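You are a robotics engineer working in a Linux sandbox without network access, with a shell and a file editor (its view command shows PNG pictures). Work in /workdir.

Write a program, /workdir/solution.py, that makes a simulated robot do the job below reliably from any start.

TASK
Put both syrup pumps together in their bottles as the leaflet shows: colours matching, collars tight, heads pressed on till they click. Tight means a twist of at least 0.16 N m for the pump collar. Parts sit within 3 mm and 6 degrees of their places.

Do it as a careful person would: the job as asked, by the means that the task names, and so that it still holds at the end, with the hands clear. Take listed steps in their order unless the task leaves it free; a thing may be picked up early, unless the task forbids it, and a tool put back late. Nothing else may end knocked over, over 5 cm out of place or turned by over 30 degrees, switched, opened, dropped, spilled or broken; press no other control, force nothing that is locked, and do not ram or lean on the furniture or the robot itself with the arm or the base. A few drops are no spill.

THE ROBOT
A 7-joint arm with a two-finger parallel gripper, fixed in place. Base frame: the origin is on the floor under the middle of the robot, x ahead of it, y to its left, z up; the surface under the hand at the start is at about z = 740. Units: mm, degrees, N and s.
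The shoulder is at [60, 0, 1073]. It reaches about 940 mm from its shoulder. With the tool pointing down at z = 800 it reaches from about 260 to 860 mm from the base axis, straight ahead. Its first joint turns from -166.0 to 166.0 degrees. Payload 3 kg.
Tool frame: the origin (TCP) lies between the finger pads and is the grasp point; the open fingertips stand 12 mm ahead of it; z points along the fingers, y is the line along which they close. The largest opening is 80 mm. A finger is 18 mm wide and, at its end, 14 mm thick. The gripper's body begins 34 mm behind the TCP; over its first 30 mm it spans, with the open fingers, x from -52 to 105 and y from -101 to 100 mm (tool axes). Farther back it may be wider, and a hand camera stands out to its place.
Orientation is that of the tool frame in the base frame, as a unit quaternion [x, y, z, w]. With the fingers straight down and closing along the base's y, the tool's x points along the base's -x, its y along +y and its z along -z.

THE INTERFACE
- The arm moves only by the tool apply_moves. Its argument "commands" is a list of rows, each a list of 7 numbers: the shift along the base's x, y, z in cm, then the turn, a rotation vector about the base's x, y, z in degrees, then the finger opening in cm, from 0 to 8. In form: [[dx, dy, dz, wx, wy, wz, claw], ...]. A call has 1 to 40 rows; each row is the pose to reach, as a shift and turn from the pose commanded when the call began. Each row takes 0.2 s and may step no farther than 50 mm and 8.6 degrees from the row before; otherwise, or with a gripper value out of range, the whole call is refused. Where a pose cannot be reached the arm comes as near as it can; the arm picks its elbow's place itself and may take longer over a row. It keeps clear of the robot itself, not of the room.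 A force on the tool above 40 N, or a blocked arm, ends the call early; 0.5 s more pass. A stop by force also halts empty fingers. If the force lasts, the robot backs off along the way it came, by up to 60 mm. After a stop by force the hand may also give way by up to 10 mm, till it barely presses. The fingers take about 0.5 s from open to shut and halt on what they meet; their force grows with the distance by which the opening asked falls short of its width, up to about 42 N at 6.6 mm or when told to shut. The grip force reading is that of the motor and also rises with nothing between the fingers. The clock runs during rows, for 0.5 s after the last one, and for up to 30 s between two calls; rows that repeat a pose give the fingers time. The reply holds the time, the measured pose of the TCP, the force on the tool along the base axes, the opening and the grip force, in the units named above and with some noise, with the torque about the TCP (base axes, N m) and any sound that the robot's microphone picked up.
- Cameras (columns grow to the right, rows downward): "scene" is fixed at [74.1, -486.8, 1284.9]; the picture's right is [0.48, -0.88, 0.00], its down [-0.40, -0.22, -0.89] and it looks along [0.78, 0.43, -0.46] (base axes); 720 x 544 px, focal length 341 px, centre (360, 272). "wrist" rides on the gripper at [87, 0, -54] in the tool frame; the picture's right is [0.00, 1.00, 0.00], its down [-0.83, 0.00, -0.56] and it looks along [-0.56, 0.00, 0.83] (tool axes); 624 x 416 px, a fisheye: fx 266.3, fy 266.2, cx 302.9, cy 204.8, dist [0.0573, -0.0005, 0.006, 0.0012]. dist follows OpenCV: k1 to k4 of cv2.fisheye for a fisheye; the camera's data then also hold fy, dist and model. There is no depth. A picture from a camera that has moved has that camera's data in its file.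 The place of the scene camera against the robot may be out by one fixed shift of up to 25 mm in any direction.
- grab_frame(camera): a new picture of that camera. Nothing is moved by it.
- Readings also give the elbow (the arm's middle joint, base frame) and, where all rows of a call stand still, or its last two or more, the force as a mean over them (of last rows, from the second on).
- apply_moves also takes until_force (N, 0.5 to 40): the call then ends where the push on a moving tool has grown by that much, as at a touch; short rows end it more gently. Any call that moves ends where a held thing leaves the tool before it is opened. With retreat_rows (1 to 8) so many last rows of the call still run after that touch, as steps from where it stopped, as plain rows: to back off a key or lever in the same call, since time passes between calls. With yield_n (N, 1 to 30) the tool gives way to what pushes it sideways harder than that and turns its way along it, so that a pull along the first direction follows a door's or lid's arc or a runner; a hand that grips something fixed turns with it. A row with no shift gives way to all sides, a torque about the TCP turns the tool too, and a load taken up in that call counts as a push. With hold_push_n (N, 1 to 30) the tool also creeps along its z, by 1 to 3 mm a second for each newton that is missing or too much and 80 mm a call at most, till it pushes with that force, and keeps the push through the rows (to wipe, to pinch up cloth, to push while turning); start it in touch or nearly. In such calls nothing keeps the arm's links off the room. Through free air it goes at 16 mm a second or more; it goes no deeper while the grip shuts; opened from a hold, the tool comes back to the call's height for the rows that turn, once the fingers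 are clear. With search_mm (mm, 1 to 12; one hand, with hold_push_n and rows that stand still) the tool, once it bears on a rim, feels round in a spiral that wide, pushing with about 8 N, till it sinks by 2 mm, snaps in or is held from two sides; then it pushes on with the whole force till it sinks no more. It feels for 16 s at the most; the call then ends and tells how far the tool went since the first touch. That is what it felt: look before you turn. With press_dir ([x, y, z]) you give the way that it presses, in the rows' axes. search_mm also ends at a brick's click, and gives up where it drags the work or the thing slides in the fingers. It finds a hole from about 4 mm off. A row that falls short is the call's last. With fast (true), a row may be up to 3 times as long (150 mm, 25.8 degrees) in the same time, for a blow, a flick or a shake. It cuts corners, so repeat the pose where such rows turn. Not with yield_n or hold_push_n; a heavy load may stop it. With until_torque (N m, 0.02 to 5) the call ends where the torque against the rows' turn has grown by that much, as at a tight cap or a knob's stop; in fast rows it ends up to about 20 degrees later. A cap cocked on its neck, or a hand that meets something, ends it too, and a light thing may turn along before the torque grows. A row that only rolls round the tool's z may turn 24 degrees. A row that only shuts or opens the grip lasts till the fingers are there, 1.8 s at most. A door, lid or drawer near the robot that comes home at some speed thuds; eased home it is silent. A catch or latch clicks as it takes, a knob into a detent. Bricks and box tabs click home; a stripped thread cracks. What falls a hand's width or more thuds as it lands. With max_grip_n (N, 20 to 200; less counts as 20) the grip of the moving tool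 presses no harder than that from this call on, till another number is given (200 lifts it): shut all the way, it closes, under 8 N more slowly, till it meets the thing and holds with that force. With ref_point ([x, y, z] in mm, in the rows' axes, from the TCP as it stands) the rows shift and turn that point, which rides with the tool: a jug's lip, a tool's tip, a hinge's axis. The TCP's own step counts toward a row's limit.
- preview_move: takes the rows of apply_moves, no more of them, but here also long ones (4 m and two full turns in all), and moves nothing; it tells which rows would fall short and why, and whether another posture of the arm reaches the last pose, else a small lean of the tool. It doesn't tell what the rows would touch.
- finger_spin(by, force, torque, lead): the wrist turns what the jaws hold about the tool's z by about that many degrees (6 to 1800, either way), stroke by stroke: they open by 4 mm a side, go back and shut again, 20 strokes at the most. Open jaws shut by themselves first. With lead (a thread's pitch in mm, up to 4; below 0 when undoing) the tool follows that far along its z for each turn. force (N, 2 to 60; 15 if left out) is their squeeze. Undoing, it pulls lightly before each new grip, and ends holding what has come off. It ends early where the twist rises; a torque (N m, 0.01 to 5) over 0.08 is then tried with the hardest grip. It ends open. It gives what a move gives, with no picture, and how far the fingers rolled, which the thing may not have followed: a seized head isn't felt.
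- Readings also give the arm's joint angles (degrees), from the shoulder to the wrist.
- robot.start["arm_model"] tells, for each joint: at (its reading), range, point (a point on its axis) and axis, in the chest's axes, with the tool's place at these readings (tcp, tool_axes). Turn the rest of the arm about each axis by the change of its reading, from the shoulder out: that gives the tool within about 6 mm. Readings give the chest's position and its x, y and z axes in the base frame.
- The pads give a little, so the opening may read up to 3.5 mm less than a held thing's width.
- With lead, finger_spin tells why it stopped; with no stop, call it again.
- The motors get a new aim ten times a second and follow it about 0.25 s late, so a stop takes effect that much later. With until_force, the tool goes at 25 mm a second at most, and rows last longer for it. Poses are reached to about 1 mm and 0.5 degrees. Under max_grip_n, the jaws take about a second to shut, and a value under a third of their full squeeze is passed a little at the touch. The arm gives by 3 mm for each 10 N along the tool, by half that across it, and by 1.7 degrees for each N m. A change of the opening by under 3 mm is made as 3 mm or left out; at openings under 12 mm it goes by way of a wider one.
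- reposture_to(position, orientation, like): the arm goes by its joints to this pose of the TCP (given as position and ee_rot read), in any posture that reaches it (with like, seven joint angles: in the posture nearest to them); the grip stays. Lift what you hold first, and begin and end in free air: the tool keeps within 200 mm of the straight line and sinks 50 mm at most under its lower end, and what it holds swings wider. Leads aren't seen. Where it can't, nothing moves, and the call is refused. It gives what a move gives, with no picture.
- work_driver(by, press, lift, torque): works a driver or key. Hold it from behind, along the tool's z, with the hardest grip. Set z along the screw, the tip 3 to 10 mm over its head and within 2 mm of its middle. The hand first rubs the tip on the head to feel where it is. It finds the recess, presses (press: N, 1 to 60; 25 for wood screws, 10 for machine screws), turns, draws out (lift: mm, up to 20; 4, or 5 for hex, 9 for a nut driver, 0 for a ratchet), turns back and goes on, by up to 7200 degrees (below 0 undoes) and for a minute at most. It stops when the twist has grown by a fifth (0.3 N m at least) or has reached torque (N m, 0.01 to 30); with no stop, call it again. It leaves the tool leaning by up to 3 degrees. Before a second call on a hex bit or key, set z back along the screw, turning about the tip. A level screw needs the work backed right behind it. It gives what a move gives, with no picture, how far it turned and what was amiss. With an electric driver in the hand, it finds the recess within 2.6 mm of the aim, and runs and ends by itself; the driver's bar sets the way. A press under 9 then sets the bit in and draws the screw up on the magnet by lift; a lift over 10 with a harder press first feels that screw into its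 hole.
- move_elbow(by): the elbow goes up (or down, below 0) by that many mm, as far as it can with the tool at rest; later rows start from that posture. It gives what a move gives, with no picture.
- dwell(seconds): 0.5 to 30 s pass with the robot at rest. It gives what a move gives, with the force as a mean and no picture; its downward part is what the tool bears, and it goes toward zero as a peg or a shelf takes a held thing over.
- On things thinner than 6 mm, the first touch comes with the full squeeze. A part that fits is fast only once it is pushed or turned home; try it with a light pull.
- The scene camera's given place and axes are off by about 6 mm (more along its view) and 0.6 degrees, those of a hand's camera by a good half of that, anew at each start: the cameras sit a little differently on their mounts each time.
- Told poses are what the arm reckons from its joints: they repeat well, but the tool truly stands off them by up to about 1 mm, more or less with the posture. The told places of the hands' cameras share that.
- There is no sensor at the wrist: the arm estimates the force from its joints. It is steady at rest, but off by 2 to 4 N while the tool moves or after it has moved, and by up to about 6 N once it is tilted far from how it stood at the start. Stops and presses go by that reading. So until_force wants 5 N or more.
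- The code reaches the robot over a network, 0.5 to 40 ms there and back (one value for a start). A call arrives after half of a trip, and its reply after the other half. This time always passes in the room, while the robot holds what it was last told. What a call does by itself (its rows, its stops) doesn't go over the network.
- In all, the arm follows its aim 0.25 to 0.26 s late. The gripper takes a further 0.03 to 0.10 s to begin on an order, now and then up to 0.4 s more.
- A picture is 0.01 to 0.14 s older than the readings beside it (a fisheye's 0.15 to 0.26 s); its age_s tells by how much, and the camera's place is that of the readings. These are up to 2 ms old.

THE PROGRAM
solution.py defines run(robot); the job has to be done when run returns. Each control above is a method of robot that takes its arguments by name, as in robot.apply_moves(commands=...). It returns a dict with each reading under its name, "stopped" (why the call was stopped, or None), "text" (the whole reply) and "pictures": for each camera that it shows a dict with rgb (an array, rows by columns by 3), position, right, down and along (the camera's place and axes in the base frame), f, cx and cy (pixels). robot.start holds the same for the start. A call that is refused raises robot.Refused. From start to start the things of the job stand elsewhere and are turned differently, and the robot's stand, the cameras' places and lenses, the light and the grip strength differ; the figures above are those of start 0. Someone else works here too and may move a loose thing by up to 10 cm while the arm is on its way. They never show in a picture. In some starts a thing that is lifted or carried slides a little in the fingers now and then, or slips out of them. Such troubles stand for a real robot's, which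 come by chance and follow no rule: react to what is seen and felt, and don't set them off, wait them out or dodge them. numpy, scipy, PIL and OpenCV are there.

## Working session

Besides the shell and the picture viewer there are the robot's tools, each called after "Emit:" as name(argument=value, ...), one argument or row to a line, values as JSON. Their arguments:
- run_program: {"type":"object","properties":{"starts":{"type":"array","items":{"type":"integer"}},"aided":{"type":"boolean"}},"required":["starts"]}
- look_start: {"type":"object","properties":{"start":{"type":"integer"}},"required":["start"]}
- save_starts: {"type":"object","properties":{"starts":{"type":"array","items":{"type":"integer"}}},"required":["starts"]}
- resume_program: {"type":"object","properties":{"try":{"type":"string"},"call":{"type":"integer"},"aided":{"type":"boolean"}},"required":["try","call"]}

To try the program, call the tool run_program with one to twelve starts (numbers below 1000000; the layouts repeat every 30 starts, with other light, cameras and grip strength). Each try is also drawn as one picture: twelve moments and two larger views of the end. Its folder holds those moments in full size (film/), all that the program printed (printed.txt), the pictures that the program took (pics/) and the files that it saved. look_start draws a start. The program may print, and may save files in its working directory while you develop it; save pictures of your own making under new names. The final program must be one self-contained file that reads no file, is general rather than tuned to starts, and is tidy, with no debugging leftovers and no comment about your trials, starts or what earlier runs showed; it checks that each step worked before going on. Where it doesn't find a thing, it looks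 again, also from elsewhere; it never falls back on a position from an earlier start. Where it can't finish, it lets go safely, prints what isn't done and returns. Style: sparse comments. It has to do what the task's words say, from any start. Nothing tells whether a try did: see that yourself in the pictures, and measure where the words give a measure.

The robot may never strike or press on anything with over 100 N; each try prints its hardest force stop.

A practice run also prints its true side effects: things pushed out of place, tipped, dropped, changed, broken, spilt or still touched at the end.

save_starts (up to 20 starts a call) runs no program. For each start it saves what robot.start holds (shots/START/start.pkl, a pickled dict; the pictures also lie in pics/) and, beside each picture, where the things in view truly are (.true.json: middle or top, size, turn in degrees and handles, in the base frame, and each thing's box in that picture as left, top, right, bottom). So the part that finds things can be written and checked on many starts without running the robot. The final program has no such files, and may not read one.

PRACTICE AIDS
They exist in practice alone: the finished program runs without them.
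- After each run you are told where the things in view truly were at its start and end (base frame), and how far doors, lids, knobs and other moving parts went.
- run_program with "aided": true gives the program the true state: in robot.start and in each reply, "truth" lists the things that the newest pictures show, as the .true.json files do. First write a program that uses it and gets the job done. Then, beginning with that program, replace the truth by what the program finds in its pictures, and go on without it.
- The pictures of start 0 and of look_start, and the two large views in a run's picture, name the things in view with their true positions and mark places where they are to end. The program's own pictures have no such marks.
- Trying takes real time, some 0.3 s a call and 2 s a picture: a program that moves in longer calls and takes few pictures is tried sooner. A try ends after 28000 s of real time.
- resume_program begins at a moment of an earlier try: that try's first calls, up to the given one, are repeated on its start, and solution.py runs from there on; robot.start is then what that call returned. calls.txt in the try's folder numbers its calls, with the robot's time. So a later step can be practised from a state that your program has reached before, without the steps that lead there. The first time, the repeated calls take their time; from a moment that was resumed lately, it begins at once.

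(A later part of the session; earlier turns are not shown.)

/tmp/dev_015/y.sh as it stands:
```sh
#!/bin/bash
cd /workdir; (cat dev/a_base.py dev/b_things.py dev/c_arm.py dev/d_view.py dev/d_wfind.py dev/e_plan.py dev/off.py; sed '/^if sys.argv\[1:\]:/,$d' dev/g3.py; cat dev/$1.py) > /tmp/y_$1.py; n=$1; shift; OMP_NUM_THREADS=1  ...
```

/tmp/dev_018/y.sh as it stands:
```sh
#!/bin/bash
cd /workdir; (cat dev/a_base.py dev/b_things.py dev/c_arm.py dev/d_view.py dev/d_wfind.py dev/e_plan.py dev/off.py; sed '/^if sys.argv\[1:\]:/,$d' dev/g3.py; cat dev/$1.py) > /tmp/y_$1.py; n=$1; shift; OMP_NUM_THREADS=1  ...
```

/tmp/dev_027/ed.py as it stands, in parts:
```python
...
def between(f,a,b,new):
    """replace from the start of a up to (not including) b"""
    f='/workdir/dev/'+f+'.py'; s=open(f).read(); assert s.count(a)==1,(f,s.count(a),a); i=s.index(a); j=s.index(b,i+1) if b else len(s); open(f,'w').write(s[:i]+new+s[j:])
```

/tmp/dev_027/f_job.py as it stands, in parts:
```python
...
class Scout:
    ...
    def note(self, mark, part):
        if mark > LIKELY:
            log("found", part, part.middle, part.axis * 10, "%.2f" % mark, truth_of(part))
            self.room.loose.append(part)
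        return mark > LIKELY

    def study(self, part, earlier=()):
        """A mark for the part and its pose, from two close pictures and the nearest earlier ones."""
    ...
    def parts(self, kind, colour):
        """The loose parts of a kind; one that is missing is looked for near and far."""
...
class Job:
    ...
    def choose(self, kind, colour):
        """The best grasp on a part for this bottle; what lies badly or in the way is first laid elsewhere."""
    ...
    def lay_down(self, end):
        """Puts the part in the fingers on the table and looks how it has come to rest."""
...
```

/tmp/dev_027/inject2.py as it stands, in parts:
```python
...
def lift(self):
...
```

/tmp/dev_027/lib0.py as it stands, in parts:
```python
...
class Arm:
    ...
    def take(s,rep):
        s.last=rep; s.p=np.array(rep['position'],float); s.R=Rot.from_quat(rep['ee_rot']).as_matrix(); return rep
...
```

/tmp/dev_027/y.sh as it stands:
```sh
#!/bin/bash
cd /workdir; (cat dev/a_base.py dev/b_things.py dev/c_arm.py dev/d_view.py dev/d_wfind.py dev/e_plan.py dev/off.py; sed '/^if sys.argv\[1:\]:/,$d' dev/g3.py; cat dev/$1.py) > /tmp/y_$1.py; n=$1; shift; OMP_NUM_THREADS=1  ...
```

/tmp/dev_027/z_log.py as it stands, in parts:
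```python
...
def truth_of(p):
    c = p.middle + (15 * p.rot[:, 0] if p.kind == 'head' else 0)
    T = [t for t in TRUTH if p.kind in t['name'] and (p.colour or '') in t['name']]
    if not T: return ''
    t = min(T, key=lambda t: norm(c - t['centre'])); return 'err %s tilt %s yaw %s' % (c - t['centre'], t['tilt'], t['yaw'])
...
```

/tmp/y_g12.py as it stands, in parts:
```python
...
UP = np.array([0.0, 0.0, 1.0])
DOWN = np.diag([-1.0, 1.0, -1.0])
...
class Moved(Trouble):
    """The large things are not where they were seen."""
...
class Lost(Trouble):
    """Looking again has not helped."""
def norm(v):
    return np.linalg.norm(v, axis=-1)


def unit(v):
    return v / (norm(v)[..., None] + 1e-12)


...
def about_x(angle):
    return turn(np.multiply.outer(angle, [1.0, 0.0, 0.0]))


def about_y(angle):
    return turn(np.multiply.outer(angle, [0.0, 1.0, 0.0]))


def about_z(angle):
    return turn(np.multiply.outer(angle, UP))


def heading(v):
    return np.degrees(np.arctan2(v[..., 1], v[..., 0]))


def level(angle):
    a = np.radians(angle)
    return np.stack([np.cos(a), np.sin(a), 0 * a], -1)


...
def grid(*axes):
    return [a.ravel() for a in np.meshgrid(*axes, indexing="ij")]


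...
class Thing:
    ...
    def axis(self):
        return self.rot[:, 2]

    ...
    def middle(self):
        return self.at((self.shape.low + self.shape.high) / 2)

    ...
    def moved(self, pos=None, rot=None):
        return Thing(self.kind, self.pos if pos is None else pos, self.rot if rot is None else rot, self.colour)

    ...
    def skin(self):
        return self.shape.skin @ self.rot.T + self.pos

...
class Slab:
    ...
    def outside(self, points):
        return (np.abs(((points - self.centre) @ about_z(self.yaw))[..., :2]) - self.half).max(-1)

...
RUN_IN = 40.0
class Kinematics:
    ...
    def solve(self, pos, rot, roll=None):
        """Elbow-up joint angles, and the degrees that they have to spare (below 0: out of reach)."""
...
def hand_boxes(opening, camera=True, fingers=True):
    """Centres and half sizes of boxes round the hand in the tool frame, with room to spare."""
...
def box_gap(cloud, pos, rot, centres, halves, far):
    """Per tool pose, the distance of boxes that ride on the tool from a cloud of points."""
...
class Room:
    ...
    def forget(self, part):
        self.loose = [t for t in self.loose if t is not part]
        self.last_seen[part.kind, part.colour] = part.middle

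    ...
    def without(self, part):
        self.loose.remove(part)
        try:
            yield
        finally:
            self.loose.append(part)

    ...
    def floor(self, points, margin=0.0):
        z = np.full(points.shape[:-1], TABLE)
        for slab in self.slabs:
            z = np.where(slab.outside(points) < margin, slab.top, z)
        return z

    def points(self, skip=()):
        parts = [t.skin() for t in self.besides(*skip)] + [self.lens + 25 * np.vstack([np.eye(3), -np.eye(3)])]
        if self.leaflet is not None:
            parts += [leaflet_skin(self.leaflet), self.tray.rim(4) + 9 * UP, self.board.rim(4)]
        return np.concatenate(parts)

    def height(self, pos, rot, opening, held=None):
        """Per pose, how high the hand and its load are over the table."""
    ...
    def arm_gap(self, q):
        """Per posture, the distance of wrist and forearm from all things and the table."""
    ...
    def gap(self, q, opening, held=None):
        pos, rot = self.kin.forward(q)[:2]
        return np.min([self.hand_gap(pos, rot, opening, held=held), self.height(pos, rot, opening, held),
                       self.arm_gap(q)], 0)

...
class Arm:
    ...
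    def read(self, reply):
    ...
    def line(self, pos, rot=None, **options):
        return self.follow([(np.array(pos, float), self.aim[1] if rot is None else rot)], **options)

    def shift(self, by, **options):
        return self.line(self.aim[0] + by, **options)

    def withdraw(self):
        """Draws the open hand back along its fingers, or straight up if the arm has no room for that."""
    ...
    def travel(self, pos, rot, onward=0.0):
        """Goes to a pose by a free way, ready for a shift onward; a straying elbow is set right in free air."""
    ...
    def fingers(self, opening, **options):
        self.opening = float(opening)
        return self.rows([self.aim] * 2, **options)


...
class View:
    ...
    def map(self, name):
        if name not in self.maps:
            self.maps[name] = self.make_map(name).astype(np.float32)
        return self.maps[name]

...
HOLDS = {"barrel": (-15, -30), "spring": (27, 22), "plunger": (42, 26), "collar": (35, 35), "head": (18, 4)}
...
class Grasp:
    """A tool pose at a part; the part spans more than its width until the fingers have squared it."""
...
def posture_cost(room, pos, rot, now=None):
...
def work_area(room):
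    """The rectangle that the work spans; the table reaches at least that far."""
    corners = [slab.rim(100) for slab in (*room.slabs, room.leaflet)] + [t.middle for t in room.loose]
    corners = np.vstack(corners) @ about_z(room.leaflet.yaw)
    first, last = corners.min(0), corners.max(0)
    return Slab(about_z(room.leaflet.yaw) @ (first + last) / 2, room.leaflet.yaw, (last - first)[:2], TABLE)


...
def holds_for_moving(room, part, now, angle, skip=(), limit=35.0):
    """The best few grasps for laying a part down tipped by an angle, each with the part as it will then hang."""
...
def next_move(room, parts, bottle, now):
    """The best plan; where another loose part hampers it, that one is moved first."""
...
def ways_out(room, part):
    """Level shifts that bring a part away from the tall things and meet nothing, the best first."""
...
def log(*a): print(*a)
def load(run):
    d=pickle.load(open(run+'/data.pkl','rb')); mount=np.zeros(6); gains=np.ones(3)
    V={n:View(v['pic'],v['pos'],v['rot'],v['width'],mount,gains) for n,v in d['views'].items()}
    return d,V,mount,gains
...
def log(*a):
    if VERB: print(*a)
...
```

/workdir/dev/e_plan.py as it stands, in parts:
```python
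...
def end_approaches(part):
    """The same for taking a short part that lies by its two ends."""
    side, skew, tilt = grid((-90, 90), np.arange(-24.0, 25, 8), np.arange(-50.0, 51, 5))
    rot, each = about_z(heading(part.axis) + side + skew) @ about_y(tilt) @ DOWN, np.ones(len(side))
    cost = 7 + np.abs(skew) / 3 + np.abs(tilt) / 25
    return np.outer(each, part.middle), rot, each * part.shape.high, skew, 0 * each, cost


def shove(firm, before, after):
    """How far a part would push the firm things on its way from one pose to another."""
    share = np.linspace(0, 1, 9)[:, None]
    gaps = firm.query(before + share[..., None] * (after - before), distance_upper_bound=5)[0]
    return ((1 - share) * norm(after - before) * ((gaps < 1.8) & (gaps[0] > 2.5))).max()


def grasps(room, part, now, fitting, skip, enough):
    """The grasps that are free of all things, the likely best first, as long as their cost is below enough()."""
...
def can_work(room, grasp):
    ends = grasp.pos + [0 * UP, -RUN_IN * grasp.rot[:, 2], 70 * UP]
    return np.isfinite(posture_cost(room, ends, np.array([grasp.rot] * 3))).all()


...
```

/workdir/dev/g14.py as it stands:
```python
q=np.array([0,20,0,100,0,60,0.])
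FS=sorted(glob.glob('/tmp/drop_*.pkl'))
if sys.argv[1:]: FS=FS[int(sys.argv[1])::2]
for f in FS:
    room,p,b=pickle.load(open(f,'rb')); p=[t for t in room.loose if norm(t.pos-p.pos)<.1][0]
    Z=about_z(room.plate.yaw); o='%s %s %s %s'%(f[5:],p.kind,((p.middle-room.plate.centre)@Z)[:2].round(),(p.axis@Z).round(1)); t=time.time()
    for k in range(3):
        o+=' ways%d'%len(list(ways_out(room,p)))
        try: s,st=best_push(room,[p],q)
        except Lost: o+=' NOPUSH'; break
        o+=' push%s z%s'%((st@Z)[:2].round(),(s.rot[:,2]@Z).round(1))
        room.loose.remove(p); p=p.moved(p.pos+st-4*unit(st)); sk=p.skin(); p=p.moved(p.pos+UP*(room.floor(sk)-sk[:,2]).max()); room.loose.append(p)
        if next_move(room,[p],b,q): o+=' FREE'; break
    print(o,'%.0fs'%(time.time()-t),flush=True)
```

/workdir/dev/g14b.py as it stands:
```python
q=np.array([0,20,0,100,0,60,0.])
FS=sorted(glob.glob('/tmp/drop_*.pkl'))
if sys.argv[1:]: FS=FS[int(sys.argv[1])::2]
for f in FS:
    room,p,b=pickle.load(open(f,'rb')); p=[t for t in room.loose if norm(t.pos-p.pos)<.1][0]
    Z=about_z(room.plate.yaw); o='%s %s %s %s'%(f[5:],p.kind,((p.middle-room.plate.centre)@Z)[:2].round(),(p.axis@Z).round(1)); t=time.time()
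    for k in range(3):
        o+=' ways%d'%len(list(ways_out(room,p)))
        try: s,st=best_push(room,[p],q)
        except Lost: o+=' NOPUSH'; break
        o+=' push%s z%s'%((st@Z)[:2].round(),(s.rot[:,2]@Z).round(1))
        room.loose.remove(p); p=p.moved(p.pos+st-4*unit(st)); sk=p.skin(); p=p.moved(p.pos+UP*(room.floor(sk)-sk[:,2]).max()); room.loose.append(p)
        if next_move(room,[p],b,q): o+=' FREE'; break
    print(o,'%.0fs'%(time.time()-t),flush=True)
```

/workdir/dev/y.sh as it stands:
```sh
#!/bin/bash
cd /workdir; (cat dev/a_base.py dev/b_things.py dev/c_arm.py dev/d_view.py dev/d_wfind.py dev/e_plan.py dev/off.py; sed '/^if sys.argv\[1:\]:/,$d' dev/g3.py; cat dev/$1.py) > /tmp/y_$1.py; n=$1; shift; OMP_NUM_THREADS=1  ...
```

```bash
cd /workdir
ls /tmp/drop_*.pkl | wc -l; (timeout 570 dev/y.sh g14 0 > /tmp/a0.txt & timeout 570 dev/y.sh g14b 1 > /tmp/a1.txt; wait); cat /tmp/a0.txt /tmp/a1.txt | sort -k2,2 | cut -c6-150
```

```text
58
11_0.pkl barrel [ -3. -78.] [1.  0.  0.1] ways3 push[  1. -31.] z[-0.1  0.4 -0.9] FREE 12s
11_15.pkl barrel [-32. -72.] [ 1.  -0.1  0.1] ways3 NOPUSH 4s
11_24.pkl barrel [-86. -73.] [ 1.  -0.1  0.1] ways6 NOPUSH 6s
11_27.pkl barrel [-20. -80.] [1.  0.1 0.1] ways1 NOPUSH 1s
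11_48.pkl barrel [ 46. -72.] [-1.  -0.1  0.1] ways1 NOPUSH 1s
11_66.pkl barrel [ 2. 82.] [ 1.  -0.1  0.1] ways5 push[ 6. 51.] z[-0.1 -0.4 -0.9] FREE 4s
12_0.pkl barrel [ 10. -76.] [ 1.  -0.   0.1] ways6 push[-56.   0.] z[-0.1  0.6 -0.8] FREE 34s
12_18.pkl barrel [ -2. -75.] [-1.  -0.   0.1] ways3 push[  1. -51.] z[-0.2  0.6 -0.8] FREE 15s
12_36.pkl barrel [ 34. -74.] [-1.  -0.   0.1] ways1 NOPUSH 1s
12_45.pkl barrel [-31. -75.] [ 1.  -0.   0.1] ways1 NOPUSH 1s
12_48.pkl barrel [20. 75.] [1.  0.  0.1] ways4 push[-1. 31.] z[ 0.2 -0.6 -0.8] FREE 23s
12_57.pkl barrel [-39.  79.] [ 1.  -0.1  0.1] ways2 NOPUSH 2s
12_60.pkl barrel [ 12. -80.] [1.  0.1 0.1] ways6 NOPUSH 6s
11_17.pkl plunger [-129.   34.] [-0.   1.  -0.1] ways5 NOPUSH 5s
11_2.pkl plunger [-39. -70.] [-1.   0.2 -0.1] ways3 NOPUSH 3s
11_41.pkl plunger [131.   9.] [ 0.1  1.  -0.1] ways6 push[ 5. 42.] z[-0.4  0.5 -0.8] FREE 5s
11_5.pkl plunger [128.  50.] [ 0.   1.  -0.1] ways4 NOPUSH 4s
11_50.pkl plunger [-89. -71.] [ 1.  -0.1 -0.1] ways5 NOPUSH 4s
11_62.pkl plunger [128.  23.] [-0.  -1.  -0.1] ways8 NOPUSH 6s
11_65.pkl plunger [-55. -70.] [ 1.  -0.1 -0.1] ways6 NOPUSH 6s
11_68.pkl plunger [108.  68.] [ 1.  -0.1 -0.1] ways0 NOPUSH 0s
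11_74.pkl plunger [63. 69.] [ 1.   0.  -0.1] ways4 NOPUSH 4s
12_11.pkl plunger [-131.  -12.] [-0.1 -1.  -0.1] ways5 NOPUSH 4s
12_14.pkl plunger [-30. -73.] [ 1.  -0.2 -0.1] ways3 NOPUSH 3s
12_17.pkl plunger [-129.  -56.] [-0.   1.  -0.1] ways2 NOPUSH 2s
12_20.pkl plunger [-69. -70.] [ 1.  -0.1 -0.1] ways6 NOPUSH 5s
12_26.pkl plunger [-106.   68.] [-1.  -0.  -0.1] ways0 NOPUSH 0s
12_44.pkl plunger [-129.  -45.] [ 0.1 -1.  -0.1] ways0 NOPUSH 0s
12_47.pkl plunger [ 37. -70.] [-1.  -0.1 -0.1] ways0 NOPUSH 0s
12_5.pkl plunger [-130.   42.] [-0.1 -1.  -0.1] ways3 NOPUSH 3s
12_50.pkl plunger [129.   7.] [ 0.   1.  -0.1] ways3 NOPUSH 3s
12_56.pkl plunger [102. -71.] [ 1.  -0.1 -0.1] ways0 NOPUSH 0s
12_62.pkl plunger [-22. -68.] [-1.   0.  -0.1] ways6 NOPUSH 6s
12_68.pkl plunger [-58. -68.] [-1.   0.  -0.1] ways5 NOPUSH 4s
12_74.pkl plunger [-128.   -6.] [ 0.1 -1.  -0.1] ways2 NOPUSH 2s
11_22.pkl spring [-128.   49.] [0. 1. 0.] ways0 NOPUSH 0s
11_25.pkl spring [-129.  -54.] [0. 1. 0.] ways3 NOPUSH 3s
11_34.pkl spring [-131.  -18.] [ 0.2 -1.   0. ] ways2 NOPUSH 2s
11_37.pkl spring [-75.  68.] [-1. -0.  0.] ways4 NOPUSH 3s
11_4.pkl spring [-58. -68.] [1. 0. 0.] ways5 NOPUSH 4s
11_40.pkl spring [-129.  -23.] [ 0.1 -1.   0. ] ways1 NOPUSH 1s
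11_49.pkl spring [129.  -5.] [-0.1 -1.   0. ] ways2 NOPUSH 2s
11_58.pkl spring [-29. -69.] [-1.   0.1  0. ] ways6 NOPUSH 6s
11_7.pkl spring [ 77. -69.] [-1.  -0.1  0. ] ways6 NOPUSH 5s
11_70.pkl spring [129.   1.] [0.1 1.  0. ] ways6 NOPUSH 5s
11_73.pkl spring [129.  32.] [-0. -1.  0.] ways0 NOPUSH 0s
12_1.pkl spring [-49. -69.] [-1.  -0.1  0. ] ways6 NOPUSH 6s
12_10.pkl spring [-130.  -47.] [-0.2  1.   0. ] ways4 NOPUSH 5s
12_22.pkl spring [-89.  72.] [1.  0.3 0. ] ways4 push[73. 22.] z[ 0.1 -0.6 -0.8] FREE 8s
12_25.pkl spring [-27. -68.] [ 1. -0.  0.] ways2 NOPUSH 1s
12_31.pkl spring [-128.   -9.] [-0. -1.  0.] ways3 NOPUSH 3s
12_34.pkl spring [131.   5.] [-0.2  1.   0. ] ways4 push[  8. -41.] z[-0.5 -0.4 -0.8] FREE 5s
12_37.pkl spring [92. 68.] [-1. -0.  0.] ways6 push[36.  1.] z[ 0.4 -0.7 -0.6] FREE 7s
12_4.pkl spring [ 83. -68.] [-1.  0.  0.] ways6 NOPUSH 5s
12_43.pkl spring [-61. -69.] [-1.  -0.1  0. ] ways6 NOPUSH 5s
12_46.pkl spring [130. -25.] [-0.1 -1.   0. ] ways3 NOPUSH 2s
12_52.pkl spring [-75. -70.] [-1.   0.2  0. ] ways4 NOPUSH 4s
12_70.pkl spring [129.  19.] [ 0.1 -1.   0. ] ways2 push[  5. -62.] z[-0.5 -0.4 -0.8] FREE 8s
```

```bash
cd /workdir/dev; python - <<'EOF'
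from ed import *
between('e_plan','def end_approaches(part):','def shove(','''def end_approaches(part):
    """The same for taking a short part that lies by its two ends."""
    side, skew, tilt, back = grid((-90, 90), np.arange(-24.0, 25, 8), np.arange(-51.0, 52, 3), (0, 3, 6, 8))
    rot, each = about_z(heading(part.axis) + side + skew) @ about_y(tilt) @ DOWN, np.ones(len(side))
    pos = part.middle - back[:, None] * unit(rot[:, :, 2] * [1, 1, 0])
    return pos, rot, each * part.shape.high, skew, 0 * each, 7 + np.abs(skew) / 3 + np.abs(tilt) / 25 + back


''')
EOF
grep -n "def shove" -B12 e_plan.py | head -30; cat ed.py; cd ..; cat > dev/g13.py <<'EOF'
q=np.array([0,20,0,100,0,60,0.])
FS=sorted(glob.glob('/tmp/drop_*.pkl'))[int(sys.argv[1])::2]
for f in FS:
    room,p,b=pickle.load(open(f,'rb')); p=[t for t in room.loose if norm(t.pos-p.pos)<.1][0]
    if p.kind not in sys.argv[2]: continue
    t=time.time(); G=list(itertools.islice(grasps(room,p,q,False,[],lambda:60),30))
    W=sorted([g for g,_ in G if can_work(room,g)],key=lambda g:g.cost)
    Z=about_z(room.plate.yaw); where=((p.middle-room.plate.centre)@Z)[:2].round()
    lf=((room.leaflet.centre-room.plate.centre)@Z)[:2].round(); rb=((-room.plate.centre)@Z)[:2].round()
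    print(f[10:],p.kind,where,(p.axis@Z).round(1),'leaf',lf,'robot',rb,len(G),len(W),[round(g.cost) for g in W[:3]],W and ((W[0].rot[:,2]@Z).round(1),((p.middle-W[0].pos)@W[0].rot).round()),'%.0fs'%(time.time()-t),flush=True)
EOF
cp dev/g13.py dev/g13b.py; (timeout 570 dev/y.sh g13 0 spring,plunger > /tmp/a0.txt & timeout 570 dev/y.sh g13b 1 spring,plunger > /tmp/a1.txt; wait); cat /tmp/a0.txt /tmp/a1.txt | sort -k2,2 | sed 's/array//g'
```

```text
102-    pos = part.at(height[keep]) + aside[i, None] * level(spin[i]) @ part.rot.T
103-    return pos, rot[i], width, skew[i], lean[i], cost[keep]
104-
105-
106-def end_approaches(part):
107-    """The same for taking a short part that lies by its two ends."""
108-    side, skew, tilt, back = grid((-90, 90), np.arange(-24.0, 25, 8), np.arange(-51.0, 52, 3), (0, 3, 6, 8))
109-    rot, each = about_z(heading(part.axis) + side + skew) @ about_y(tilt) @ DOWN, np.ones(len(side))
110-    pos = part.middle - back[:, None] * unit(rot[:, :, 2] * [1, 1, 0])
111-    return pos, rot, each * part.shape.high, skew, 0 * each, 7 + np.abs(skew) / 3 + np.abs(tilt) / 25 + back
112-
113-
114:def shove(firm, before, after):
def sub(f,a,b):
    f='/workdir/dev/'+f+'.py'; s=open(f).read(); assert s.count(a)==1,(f,s.count(a),a); open(f,'w').write(s.replace(a,b))
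def between(f,a,b,new):
    """replace from the start of a up to (not including) b"""
    f='/workdir/dev/'+f+'.py'; s=open(f).read(); assert s.count(a)==1,(f,s.count(a),a); i=s.index(a); j=s.index(b,i+1) if b else len(s); open(f,'w').write(s[:i]+new+s[j:])
11_17.pkl plunger [-129.   34.] [-0.   1.  -0.1] leaf [-299.   26.] robot [687. -98.] 0 0 [] [] 3s
11_2.pkl plunger [-39. -70.] [-1.   0.2 -0.1] leaf [-291.  152.] robot [-686.  217.] 30 30 [19, 20, 21] (([ 0.1,  0.7, -0.7]), ([-6.,  0.,  7.])) 3s
11_41.pkl plunger [131.   9.] [ 0.1  1.  -0.1] leaf [341.  88.] robot [694. 281.] 10 0 [] [] 4s
11_5.pkl plunger [128.  50.] [ 0.   1.  -0.1] leaf [293.  62.] robot [577. 199.] 0 0 [] [] 4s
11_50.pkl plunger [-89. -71.] [ 1.  -0.1 -0.1] leaf [301.  77.] robot [650. 332.] 0 0 [] [] 7s
11_62.pkl plunger [128.  23.] [-0.  -1.  -0.1] leaf [  36. -275.] robot [ 168. -615.] 0 0 [] [] 3s
11_65.pkl plunger [-55. -70.] [ 1.  -0.1 -0.1] leaf [-253.   26.] robot [-665. -136.] 28 21 [23, 25, 25] (([ 0.1,  0.7, -0.7]), ([-5., -0.,  9.])) 4s
11_68.pkl plunger [108.  68.] [ 1.  -0.1 -0.1] leaf [221. 149.] robot [512. 437.] 0 0 [] [] 3s
11_74.pkl plunger [63. 69.] [ 1.   0.  -0.1] leaf [ -77. -294.] robot [ -81. -639.] 24 24 [22, 23, 24] (([ 0. , -0.5, -0.9]), ([-1., -0., 11.])) 3s
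12_11.pkl plunger [-131.  -12.] [-0.1 -1.  -0.1] leaf [-305.   99.] robot [-654.   50.] 0 0 [] [] 3s
12_14.pkl plunger [-30. -73.] [ 1.  -0.2 -0.1] leaf [301.  77.] robot [650. 332.] 0 0 [] [] 5s
12_17.pkl plunger [-129.  -56.] [-0.   1.  -0.1] leaf [291. -56.] robot [745.  44.] 0 0 [] [] 8s
12_20.pkl plunger [-69. -70.] [ 1.  -0.1 -0.1] leaf [294. 154.] robot [585. 454.] 0 0 [] [] 3s
12_26.pkl plunger [-106.   68.] [-1.  -0.  -0.1] leaf [-247.  104.] robot [-572.  212.] 0 0 [] [] 4s
12_44.pkl plunger [-129.  -45.] [ 0.1 -1.  -0.1] leaf [294. 154.] robot [585. 454.] 0 0 [] [] 7s
12_47.pkl plunger [ 37. -70.] [-1.  -0.1 -0.1] leaf [-307.   70.] robot [-643.  112.] 0 0 [] [] 2s
12_5.pkl plunger [-130.   42.] [-0.1 -1.  -0.1] leaf [-247.  104.] robot [-572.  212.] 0 0 [] [] 3s
12_50.pkl plunger [129.   7.] [ 0.   1.  -0.1] leaf [221. 149.] robot [512. 437.] 0 0 [] [] 3s
12_56.pkl plunger [102. -71.] [ 1.  -0.1 -0.1] leaf [-291.  152.] robot [-686.  217.] 0 0 [] [] 6s
12_62.pkl plunger [-22. -68.] [-1.   0.  -0.1] leaf [318. 124.] robot [574. 416.] 30 9 [27, 27, 28] (([ 0.1,  0.3, -1. ]), ([ 3., -0., 10.])) 4s
12_68.pkl plunger [-58. -68.] [-1.   0.  -0.1] leaf [-253.   26.] robot [-665. -136.] 19 12 [24, 25, 25] (([ 0.1,  0.7, -0.7]), ([-5., -0.,  9.])) 4s
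12_74.pkl plunger [-128.   -6.] [ 0.1 -1.  -0.1] leaf [221. 149.] robot [512. 437.] 0 0 [] [] 3s
11_22.pkl spring [-128.   49.] [0. 1. 0.] leaf [ 320. -145.] robot [ 708. -238.] 0 0 [] [] 5s
11_25.pkl spring [-129.  -54.] [0. 1. 0.] leaf [-253.   26.] robot [-665. -136.] 0 0 [] [] 2s
11_34.pkl spring [-131.  -18.] [ 0.2 -1.   0. ] leaf [294. 154.] robot [585. 454.] 0 0 [] [] 3s
11_37.pkl spring [-75.  68.] [-1. -0.  0.] leaf [-253.   26.] robot [-665. -136.] 1 1 [35] (([-0.2, -0.5, -0.8]), ([ 2.,  0., 12.])) 2s
11_4.pkl spring [-58. -68.] [1. 0. 0.] leaf [294. 154.] robot [585. 454.] 0 0 [] [] 2s
11_40.pkl spring [-129.  -23.] [ 0.1 -1.   0. ] leaf [276. 102.] robot [599. 205.] 0 0 [] [] 3s
11_49.pkl spring [129.  -5.] [-0.1 -1.   0. ] leaf [ -77. -294.] robot [ -81. -639.] 9 9 [25, 27, 28] (([-0.7,  0.1, -0.7]), ([-0., -0., 12.])) 2s
11_58.pkl spring [-29. -69.] [-1.   0.1  0. ] leaf [ -45. -269.] robot [   0. -666.] 0 0 [] [] 3s
11_7.pkl spring [ 77. -69.] [-1.  -0.1  0. ] leaf [-291.  152.] robot [-686.  217.] 0 0 [] [] 3s
11_70.pkl spring [129.   1.] [0.1 1.  0. ] leaf [320.  86.] robot [656. 147.] 0 0 [] [] 2s
11_73.pkl spring [129.  32.] [-0. -1.  0.] leaf [-307.  -37.] robot [-647.  -97.] 0 0 [] [] 4s
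12_1.pkl spring [-49. -69.] [-1.  -0.1  0. ] leaf [-22. 248.] robot [-163.  639.] 30 30 [20, 21, 21] (([-0. ,  0.5, -0.9]), ([ 1.,  0., 10.])) 3s
12_10.pkl spring [-130.  -47.] [-0.2  1.   0. ] leaf [-253.   26.] robot [-665. -136.] 0 0 [] [] 3s
12_22.pkl spring [-89.  72.] [1.  0.3 0. ] leaf [ -98. -208.] robot [-134. -547.] 30 30 [19, 20, 20] (([ 0.1, -0.4, -0.9]), ([ 1., -0.,  9.])) 2s
12_25.pkl spring [-27. -68.] [ 1. -0.  0.] leaf [301.  77.] robot [650. 332.] 0 0 [] [] 3s
12_31.pkl spring [-128.   -9.] [-0. -1.  0.] leaf [291. -56.] robot [745.  44.] 0 0 [] [] 3s
12_34.pkl spring [131.   5.] [-0.2  1.   0. ] leaf [ -45. -269.] robot [   0. -666.] 15 15 [25, 25, 26] (([-0.7, -0.1, -0.7]), ([-2., -0., 11.])) 3s
12_37.pkl spring [92. 68.] [-1. -0.  0.] leaf [-257.  -72.] robot [-586. -349.] 14 14 [27, 28, 28] (([ 0.2, -0.5, -0.8]), ([-3.,  0., 10.])) 4s
12_4.pkl spring [ 83. -68.] [-1.  0.  0.] leaf [-296.  174.] robot [-671.  320.] 0 0 [] [] 3s
12_43.pkl spring [-61. -69.] [-1.  -0.1  0. ] leaf [-22. 248.] robot [-163.  639.] 27 27 [22, 23, 23] (([-0. ,  0.5, -0.9]), ([-1., -0., 11.])) 3s
12_46.pkl spring [130. -25.] [-0.1 -1.   0. ] leaf [291. -56.] robot [745.  44.] 0 0 [] [] 3s
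12_52.pkl spring [-75. -70.] [-1.   0.2  0. ] leaf [291. -56.] robot [745.  44.] 0 0 [] [] 2s
12_70.pkl spring [129.  19.] [ 0.1 -1.   0. ] leaf [ -98. -208.] robot [-134. -547.] 13 13 [25, 25, 26] (([-0.7, -0.1, -0.7]), ([-2.,  0., 11.])) 2s
```

```bash
cd /workdir; cat > dev/g15.py <<'EOF'
q0=np.array([0,20,0,100,0,60,0.])
FS=sorted(glob.glob('/tmp/drop_*.pkl'))[int(sys.argv[1])::2]
for f in FS:
    room,p,b=pickle.load(open(f,'rb')); p=[t for t in room.loose if norm(t.pos-p.pos)<.1][0]
    if p.kind not in sys.argv[2]: continue
    Z=about_z(room.plate.yaw); where=((p.middle-room.plate.centre)@Z)[:2].round()
    pos,rot,width,skew,lean,cost=end_approaches(p)
    span=width/np.cos(np.radians(skew))+20*np.abs(np.tan(np.radians(skew)))
    rise=np.array([max(0,1.2-room.height(pos[i:i+1],rot[i:i+1],span[i]+8)[0]) for i in range(len(pos))]); pos=pos+rise[:,None]*UP
    i=np.flatnonzero(rise<10.5); n=[len(i)]
    cloud=np.vstack([t.skin() for s in room.stacks.values() for t in s])
    i=np.array([k for k in i if box_gap(cloud,pos[k:k+1],rot[k:k+1],*hand_boxes(span[k]+8),1.0)[0]>0.5],int); n.append(len(i))
    cloud=room.points([p])
    i=np.array([k for k in i if box_gap(cloud,pos[k:k+1],rot[k:k+1],*hand_boxes(span[k]+8),1.0)[0]>0.5],int); n.append(len(i)); o=''
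    if len(i):
        q,spare=room.kin.solve(pos[i],rot[i]); gap=room.arm_gap(q); n+=[(spare>3).sum(),((spare>3)&(gap>8)).sum()]
        o='spare %.0f gap %.0f'%(spare.max(),gap[spare>3].max(initial=-99))+' q'+str(q[spare.argmax()].round())
    print(f[10:],p.kind,where,'r%d'%norm(p.middle[:2]),list(map(int,n)),o,flush=True)
EOF
cp dev/g15.py dev/g15b.py; (timeout 570 dev/y.sh g15 0 spring,plunger > /tmp/b0.txt & timeout 570 dev/y.sh g15b 1 spring,plunger > /tmp/b1.txt; wait); cat /tmp/b0.txt /tmp/b1.txt | sort -k2,2; python -c "
import pickle;print(pickle.load(open('shots/0/start.pkl','rb'))['arm_model']['range'])"
```

```text
11_17.pkl plunger [-129.   34.] r826 [930, 133, 8, 0, 0] spare -1 gap -99 q[ -51.   97. -106.   30. -157.  156.   86.]
11_2.pkl plunger [-39. -70.] r707 [485, 27, 20, 20, 20] spare 45 gap 35 q[-57.  54.   0.  85.  37.  59.  48.]
11_41.pkl plunger [131.   9.] r624 [673, 58, 50, 21, 4] spare 51 gap 12 q[  18.   35.   -3.  123. -109.   28.  -32.]
11_5.pkl plunger [128.  50.] r473 [960, 255, 25, 7, 0] spare 18 gap -32 q[  33.   25.  -21.  156.   -6.   -9. -132.]
11_50.pkl plunger [-89. -71.] r841 [780, 131, 85, 0, 0] spare -1 gap -99 q[ -17.   99. -132.   50. -158.  168.   46.]
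11_62.pkl plunger [128.  23.] r639 [124, 2, 0] 
11_65.pkl plunger [-55. -70.] r613 [602, 48, 48, 48, 10] spare 60 gap 52 q[  1.  39.   0. 114.  58.  51.  35.]
11_68.pkl plunger [108.  68.] r547 [1011, 246, 0] 
11_74.pkl plunger [63. 69.] r722 [593, 47, 47, 8, 8] spare 29 gap 57 q[  -1.   66.    0.   59.    2.   83. -177.]
12_11.pkl plunger [-131.  -12.] r526 [688, 68, 20, 0, 0] spare -1 gap -99 q[  20.   42.  -11.  155.    7.  -33. -166.]
12_14.pkl plunger [-30. -73.] r791 [667, 140, 92, 2, 0] spare 9 gap -11 q[ 31.  78.  -1.  39. -31.  82. -53.]
12_17.pkl plunger [-129.  -56.] r879 [992, 332, 332, 0, 0] spare -1 gap -99 q[ 55.  99. 100.  30. 151. 159.  88.]
12_20.pkl plunger [-69. -70.] r838 [640, 63, 63, 0, 0] spare -1 gap -99 q[ -18.   99. -161.   38. -157.  167.   14.]
12_26.pkl plunger [-106.   68.] r487 [977, 237, 0] 
12_44.pkl plunger [-129.  -45.] r871 [1129, 247, 247, 0, 0] spare -1 gap -99 q[ 14.  99.  13.  30.   3. 160.  54.]
12_47.pkl plunger [ 37. -70.] r703 [146, 10, 0] 
12_5.pkl plunger [-130.   42.] r474 [1071, 222, 0] 
12_50.pkl plunger [129.   7.] r575 [609, 48, 0] 
12_56.pkl plunger [102. -71.] r839 [906, 220, 220, 0, 0] spare -1 gap -99 q[-50.  86.   3.  30.  15.  72.  78.]
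12_62.pkl plunger [-22. -68.] r766 [544, 125, 117, 20, 13] spare 27 gap 43 q[-26.  67.  -0.  57. -10.  72. -28.]
12_68.pkl plunger [-58. -68.] r610 [545, 36, 36, 36, 7] spare 60 gap 19 q[  1.  39.   0. 114.  57.  52.  34.]
12_74.pkl plunger [-128.   -6.] r778 [570, 35, 35, 0, 0] spare -1 gap -99 q[ 38.  99. 157.  31. 147. 177. -28.]
11_22.pkl spring [-128.   49.] r884 [1027, 275, 275, 0, 0] spare -1 gap -99 q[ 17.  99.  76.  30. 132. 167.  38.]
11_25.pkl spring [-129.  -54.] r542 [944, 311, 0] 
11_34.pkl spring [-131.  -18.] r857 [708, 83, 83, 0, 0] spare -1 gap -99 q[ 38.  99. 153.  50. 152. 174. -20.]
11_37.pkl spring [-75.  68.] r624 [659, 50, 1, 1, 1] spare 52 gap 46 q[ 32.  47.  -0.  96. -22.  66. -25.]
11_4.pkl spring [-58. -68.] r828 [667, 50, 50, 0, 0] spare -1 gap -99 q[ -14.   99. -156.   55. -154.  172.   24.]
11_40.pkl spring [-129.  -23.] r763 [751, 86, 86, 0, 0] spare -1 gap -99 q[-4. 84.  4. 30. 13. 99. 31.]
11_49.pkl spring [129.  -5.] r667 [453, 3, 3, 3, 3] spare 52 gap 27 q[-19.  47.   0.  99.  48.  59.  39.]
11_58.pkl spring [-29. -69.] r597 [694, 125, 96, 11, 0] spare 26 gap -44 q[  40.   36.  -27.  137.  -20.   -7. -120.]
11_7.pkl spring [ 77. -69.] r814 [685, 63, 43, 3, 0] spare 13 gap 3 q[-53.  76.   0.  43.  34.  71.  65.]
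11_70.pkl spring [129.   1.] r547 [689, 46, 33, 0, 0] spare -1 gap -99 q[  54.   53.  -36.  148.   16.  -33. -133.]
11_73.pkl spring [129.  32.] r786 [746, 125, 125, 0, 0] spare -1 gap -99 q[  -1.   95.    6.   30.    5.  108. -154.]
12_1.pkl spring [-49. -69.] r717 [704, 69, 69, 12, 11] spare 34 gap 58 q[   6.   63.    0.   64.    8.   79. -166.]
12_10.pkl spring [-130.  -47.] r542 [1164, 315, 0] 
12_22.pkl spring [-89.  72.] r621 [746, 115, 35, 35, 35] spare 50 gap 61 q[ 23.  49.  -0.  92. -23.  73. -23.]
12_25.pkl spring [-27. -68.] r786 [635, 87, 54, 4, 0] spare 16 gap 6 q[ 31.  75.  -0.  46. -35.  81. -52.]
12_31.pkl spring [-128.   -9.] r874 [672, 42, 42, 0, 0] spare -1 gap -99 q[ 72.  95. 113.  30. 164. 147. -61.]
12_34.pkl spring [131.   5.] r682 [636, 6, 6, 6, 5] spare 50 gap 27 q[-14.  49.   0.  95.  48.  60.  41.]
12_37.pkl spring [92. 68.] r796 [733, 116, 113, 11, 6] spare 33 gap 51 q[ 23.  65.  -0.  63. -30.  62. -60.]
12_4.pkl spring [ 83. -68.] r847 [705, 76, 76, 0, 0] spare -1 gap -99 q[  -8.   95.   11.   30.   12.   92. -117.]
12_43.pkl spring [-61. -69.] r716 [708, 64, 64, 9, 9] spare 37 gap 57 q[   5.   61.    0.   67.   11.   77. -161.]
12_46.pkl spring [130. -25.] r618 [798, 111, 0] 
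12_52.pkl spring [-75. -70.] r827 [681, 61, 10, 1, 0] spare 3 gap -9 q[ 22.  77.  -1.  39. -23.  72. 116.]
12_70.pkl spring [129.  19.] r624 [583, 16, 9, 9, 5] spare 59 gap 27 q[-16.  40.   0. 111.  47.  50.  38.]
[[-164.0, 164.0], [-99.0, 99.0], [-164.0, 164.0], [6.0, 174.0], [-164.0, 164.0], [-33.0, 179.0], [-209.0, 119.0]]
```

```bash
cd /workdir/dev; python - <<'EOF'
from ed import *
between('e_plan','def ways_out(room, part):',None,'''def ways_out(room, part):
    """Level shifts that bring a part away from the tall things and meet nothing, the best first."""
    cloud, skin, ground = room.points([part]), part.skin(), work_area(room)
    near, tall = KDTree(cloud), KDTree(cloud[cloud[:, 2] > 795, :2])
    angles = np.add.outer([0, 90, 180, 270], [0, -10, 10]) if abs(part.axis[2]) < 0.7 else np.arange(0, 360, 20)
    angle, length = grid(heading(part.axis) + angles.ravel(), np.arange(20, part.shape.high - part.shape.low + 50, 25))
    shifts, marks = length[:, None] * level(angle), part.at(np.array([part.shape.low, HOLDS[part.kind][0]]))
    gain = tall.query((marks + shifts[:, None])[..., :2])[0].max(1) - tall.query(marks[:, :2])[0].max()
    for i in np.argsort(length / 3 - np.minimum(gain, 45)):
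        path = skin + np.linspace(0, 1, 16)[:, None, None] * shifts[i]
        gaps, heights = near.query(path)[0].min(1), (path[..., 2] - room.floor(path)).min(1)
        free = gaps.min() > min(gaps[0], 4) - 1.5 and heights.min() > min(heights[0], 0) - 1.5
        if free and gain[i] > 3 and ground.outside(part.middle + shifts[i]) < 0:
            yield shifts[i]


def pusher(room, part, shift, now):
    """The pose behind a part from which the shut fingers best push it by a shift, and their stroke."""
    way, cloud, skin, boxes = unit(shift), room.points([part]), part.skin(), hand_boxes(0)
    yaw, tilt, roll, aside = grid(np.arange(0, 360, 15.0), np.arange(-48.0, 49, 6), (0, -9, 9), (0, -5, 5, -10, 10))
    rot = about_z(heading(way) + yaw) @ about_y(tilt) @ about_x(roll) @ DOWN
    back = 5 + np.abs(way @ rot) @ [10, 15, 6]
    rear = part.middle + ((skin - part.middle) @ way).min() * way
    pos = rear - np.outer(back, way) + np.outer(aside, np.cross(UP, way)) - 7 * rot[:, :, 2]
    stroke = shift + 6 * way
    pos[:, 2] += 1.5 - np.min([room.height(pos + share * stroke, rot, 0) for share in (0, 0.5, 1)], 0)
    cost = np.abs(tilt) / 15 + np.abs(roll) / 4 + np.abs(aside) / 2 + 3 * np.abs(np.sin(np.radians(2 * yaw)))
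    low = skin[skin[:, 2] < part.middle[2] + 2]
    i = np.flatnonzero(box_gap(low, pos + 17 * way, rot, *boxes, 1.0) < -2.5)
    stops = [(0, 0), (1, 0), (0, RUN_IN), (1, RUN_IN), (0.5, 0), (0.25, 0), (0.75, 0), (0, 20), (1, 20)]
    for k, (share, out) in enumerate(stops):
        at, points = pos + share * stroke - out * rot[:, :, 2], cloud if share else np.vstack([cloud, skin])
        if len(i):
            i = i[box_gap(points, at[i], rot[i], *boxes, 2.0) > 1]
        if len(i) and k < 4:
            cost[i] += posture_cost(room, at[i], rot[i], now) / 4
            i = i[np.isfinite(cost[i])]
    if not len(i):
        return None
    best = i[cost[i].argmin()]
    return Grasp(part, pos[best], rot[best], 0), stroke


def best_push(room, parts, now):
    """For parts that no grasp gets at: a push that frees one, or at least brings it nearer to the open."""
    pushes = (pusher(room, part, shift, now) for part in parts for shift in ways_out(room, part))
    tried = []
    for start, stroke in itertools.islice(filter(None, pushes), 6):
        tried.append((start, stroke))
        with room.without(start.part):
            if holds_for_moving(room, start.part.moved(start.part.pos + stroke - 6 * unit(stroke)), now, 0):
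                return start, stroke
    if not tried:
        raise Lost(f"there is no way to take the {parts[0]}")
    return tried[0]
''')
EOF
cd ..; python - <<'EOF'
s=open('dev/g14.py').read()
s=s.replace("    for k in range(3):\n","    if p.kind not in sys.argv[2]: continue\n    if next_move(room,[p],b,q): print(o,'GRASP',flush=True); continue\n    for k in range(3):\n").replace("st-4*unit","st-6*unit")
open('dev/g14.py','w').write(s); open('dev/g14b.py','w').write(s)
EOF
(timeout 570 dev/y.sh g14 0 barrel > /tmp/a0.txt 2>&1 & timeout 570 dev/y.sh g14b 1 barrel > /tmp/a1.txt 2>&1; wait); cat /tmp/a0.txt /tmp/a1.txt | sort -k2,2 | cut -c6-170
```

```text
11_0.pkl barrel [ -3. -78.] [1.  0.  0.1] ways27 push[  1. -26.] z[-0.   0.5 -0.9] FREE 25s
11_15.pkl barrel [-32. -72.] [ 1.  -0.1  0.1] ways13 NOPUSH 22s
11_24.pkl barrel [-86. -73.] [ 1.  -0.1  0.1] ways9 push[-26.   2.] z[-0.1  0.2 -1. ] ways1 NOPUSH 77s
11_27.pkl barrel [-20. -80.] [1.  0.1 0.1] ways13 push[-49. -13.] z[-0.5  0.6 -0.7] FREE 63s
11_48.pkl barrel [ 46. -72.] [-1.  -0.1  0.1] ways13 push[-26.  -3.] z[-0.2  0.2 -1. ] ways4 NOPUSH 49s
11_66.pkl barrel [ 2. 82.] [ 1.  -0.1  0.1] ways36 push[ 6. 51.] z[-0.1 -0.6 -0.8] FREE 20s
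12_0.pkl barrel [ 10. -76.] [ 1.  -0.   0.1] ways26 push[ -0. -51.] z[ 0.   0.5 -0.9] FREE 23s
12_18.pkl barrel [ -2. -75.] [-1.  -0.   0.1] ways26 push[  1. -51.] z[-0.   0.6 -0.8] FREE 17s
12_36.pkl barrel [ 34. -74.] [-1.  -0.   0.1] ways8 NOPUSH 21s
12_45.pkl barrel [-31. -75.] [ 1.  -0.   0.1] ways7 push[-75. -12.] z[-0.3  0.6 -0.7] FREE 41s
12_48.pkl barrel [20. 75.] [1.  0.  0.1] ways22 push[ 4. 26.] z[-0.1 -0.6 -0.8] FREE 38s
12_57.pkl barrel [-39.  79.] [ 1.  -0.1  0.1] ways22 NOPUSH 34s
12_60.pkl barrel [ 12. -80.] [1.  0.1 0.1] ways24 push[26. -2.] z[ 0.2  0.6 -0.8] FREE 43s
```

```bash
cd /workdir/dev; python - <<'EOF'
from ed import *
between('f_job','    def choose(self, kind, colour):','    def take(self, grasp):','''    def choose(self, kind, colour):
        """The best grasp on a part for this bottle; what lies badly or in the way is first brought elsewhere."""
        for _ in range(7):
            parts = self.scout.parts(kind, colour if kind in ("plunger", "head") else None)
            grasp, end = next_move(self.room, parts, self.room.stacks[colour][0], self.arm.q) or (None, None)
            if grasp is None:
                self.push(*best_push(self.room, parts, self.arm.q))
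            elif end is None:
                return grasp
            else:
                log("  MOVE", grasp.part, grasp.part.axis * 10, grasp.pos, grasp.width, grasp.span, "cost", grasp.cost, end.pos)
                self.take(grasp)
                self.lift()
                self.lay_down(end)
        raise Lost(f"the {kind} cannot be laid ready")

    def push(self, start, stroke):
        """Slides a part along the table with the fingertips and looks where it has got to."""
        arm, part, run_in = self.arm, start.part, RUN_IN * start.rot[:, 2]
        log("  MOVE by push", part, part.middle, start.pos, stroke, start.rot[:, 2] * 10, start.rot[:, 0] * 10, truth_of(part))
        arm.fingers(0)
        arm.travel(start.pos - run_in, start.rot, run_in)
        self.room.forget(part)
        self.scout.untouched = False
        if arm.line(start.pos, step=3, until_force=8) and norm(arm.pos - start.pos) > 2.5:
            raise Moved(f"the fingers met something beside the {part}")
        arm.line(start.pos + stroke, step=3, until_force=7)
        arm.shift(-4 * unit(stroke))
        part = part.moved(part.pos + (arm.pos - start.pos) * [1, 1, 0])
        arm.withdraw()
        self.scout.note(*self.scout.study(part))

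''')
EOF
cd ..; (timeout 570 dev/y.sh g14 0 spring,plunger > /tmp/a0.txt 2>&1 & timeout 570 dev/y.sh g14b 1 spring,plunger > /tmp/a1.txt 2>&1; wait); cat /tmp/a0.txt /tmp/a1.txt | sort -k2,2 | cut -c6-170; sed -n 36,62p runs/027_start86/calls.txt | tr '\n' ';'
```

```text
11_17.pkl plunger [-129.   34.] [-0.   1.  -0.1] ways19 NOPUSH 18s
11_2.pkl plunger [-39. -70.] [-1.   0.2 -0.1] GRASP
11_41.pkl plunger [131.   9.] [ 0.1  1.  -0.1] ways26 NOPUSH 23s
11_5.pkl plunger [128.  50.] [ 0.   1.  -0.1] ways16 NOPUSH 16s
11_50.pkl plunger [-89. -71.] [ 1.  -0.1 -0.1] ways14 NOPUSH 17s
11_62.pkl plunger [128.  23.] [-0.  -1.  -0.1] ways5 NOPUSH 7s
11_65.pkl plunger [-55. -70.] [ 1.  -0.1 -0.1] GRASP
11_68.pkl plunger [108.  68.] [ 1.  -0.1 -0.1] ways3 NOPUSH 13s
11_74.pkl plunger [63. 69.] [ 1.   0.  -0.1] GRASP
12_11.pkl plunger [-131.  -12.] [-0.1 -1.  -0.1] ways18 NOPUSH 17s
12_14.pkl plunger [-30. -73.] [ 1.  -0.2 -0.1] ways13 NOPUSH 18s
12_17.pkl plunger [-129.  -56.] [-0.   1.  -0.1] ways6 NOPUSH 21s
12_20.pkl plunger [-69. -70.] [ 1.  -0.1 -0.1] ways21 NOPUSH 25s
12_26.pkl plunger [-106.   68.] [-1.  -0.  -0.1] ways7 NOPUSH 13s
12_44.pkl plunger [-129.  -45.] [ 0.1 -1.  -0.1] ways4 NOPUSH 17s
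12_47.pkl plunger [ 37. -70.] [-1.  -0.1 -0.1] ways4 NOPUSH 10s
12_5.pkl plunger [-130.   42.] [-0.1 -1.  -0.1] ways3 NOPUSH 10s
12_50.pkl plunger [129.   7.] [ 0.   1.  -0.1] ways14 NOPUSH 16s
12_56.pkl plunger [102. -71.] [ 1.  -0.1 -0.1] ways5 NOPUSH 17s
12_62.pkl plunger [-22. -68.] [-1.   0.  -0.1] GRASP
12_68.pkl plunger [-58. -68.] [-1.   0.  -0.1] GRASP
12_74.pkl plunger [-128.   -6.] [ 0.1 -1.  -0.1] ways15 push[ -2. -26.] z[ 0.4 -0.1 -0.9] ways12 push[  3. -26.] z[ 0.5 -0.4 -0.7] FREE 37s
11_22.pkl spring [-128.   49.] [0. 1. 0.] ways0 NOPUSH 10s
11_25.pkl spring [-129.  -54.] [0. 1. 0.] ways8 NOPUSH 10s
11_34.pkl spring [-131.  -18.] [ 0.2 -1.   0. ] ways10 NOPUSH 14s
11_37.pkl spring [-75.  68.] [-1. -0.  0.] GRASP
11_4.pkl spring [-58. -68.] [1. 0. 0.] ways20 NOPUSH 16s
11_40.pkl spring [-129.  -23.] [ 0.1 -1.   0. ] ways6 NOPUSH 10s
11_49.pkl spring [129.  -5.] [-0.1 -1.   0. ] GRASP
11_58.pkl spring [-29. -69.] [-1.   0.1  0. ] ways16 NOPUSH 15s
11_7.pkl spring [ 77. -69.] [-1.  -0.1  0. ] ways17 NOPUSH 16s
11_70.pkl spring [129.   1.] [0.1 1.  0. ] ways22 push[  3. -26.] z[-0.5  0.2 -0.8] FREE 29s
11_73.pkl spring [129.  32.] [-0. -1.  0.] ways1 NOPUSH 8s
12_1.pkl spring [-49. -69.] [-1.  -0.1  0. ] GRASP
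12_10.pkl spring [-130.  -47.] [-0.2  1.   0. ] ways7 NOPUSH 10s
12_22.pkl spring [-89.  72.] [1.  0.3 0. ] GRASP
12_25.pkl spring [-27. -68.] [ 1. -0.  0.] ways13 NOPUSH 14s
12_31.pkl spring [-128.   -9.] [-0. -1.  0.] ways9 NOPUSH 13s
12_34.pkl spring [131.   5.] [-0.2  1.   0. ] GRASP
12_37.pkl spring [92. 68.] [-1. -0.  0.] GRASP
12_4.pkl spring [ 83. -68.] [-1.  0.  0.] ways13 NOPUSH 17s
12_43.pkl spring [-61. -69.] [-1.  -0.1  0. ] GRASP
12_46.pkl spring [130. -25.] [-0.1 -1.   0. ] ways17 NOPUSH 18s
12_52.pkl spring [-75. -70.] [-1.   0.2  0. ] ways21 push[26. -4.] z[-0.3  0.5 -0.8] FREE 32s
12_70.pkl spring [129.  19.] [ 0.1 -1.   0. ] GRASP
36 98.9 s apply_moves;37 99.1 s grab_frame;38 100.1 s apply_moves;39 103.1 s apply_moves;40 104.2 s apply_moves;41 105.5 s apply_moves;42 108.8 s apply_moves;43 110.0 s apply_moves;44 114.8 s apply_moves;45 116.3 s reposture_to;46 117.5 s apply_moves;47 117.6 s grab_frame;48 120.8 s apply_moves;49 121.0 s grab_frame;50 124.2 s apply_moves;51 124.3 s grab_frame;52 126.4 s apply_moves;53 128.0 s reposture_to;54 129.9 s apply_moves;55 130.1 s grab_frame;56 138.0 s apply_moves;57 138.1 s grab_frame;58 139.2 s apply_moves;59 142.1 s apply_moves;60 143.2 s apply_moves;61 144.5 s apply_moves;62 150.7 s apply_moves;
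```

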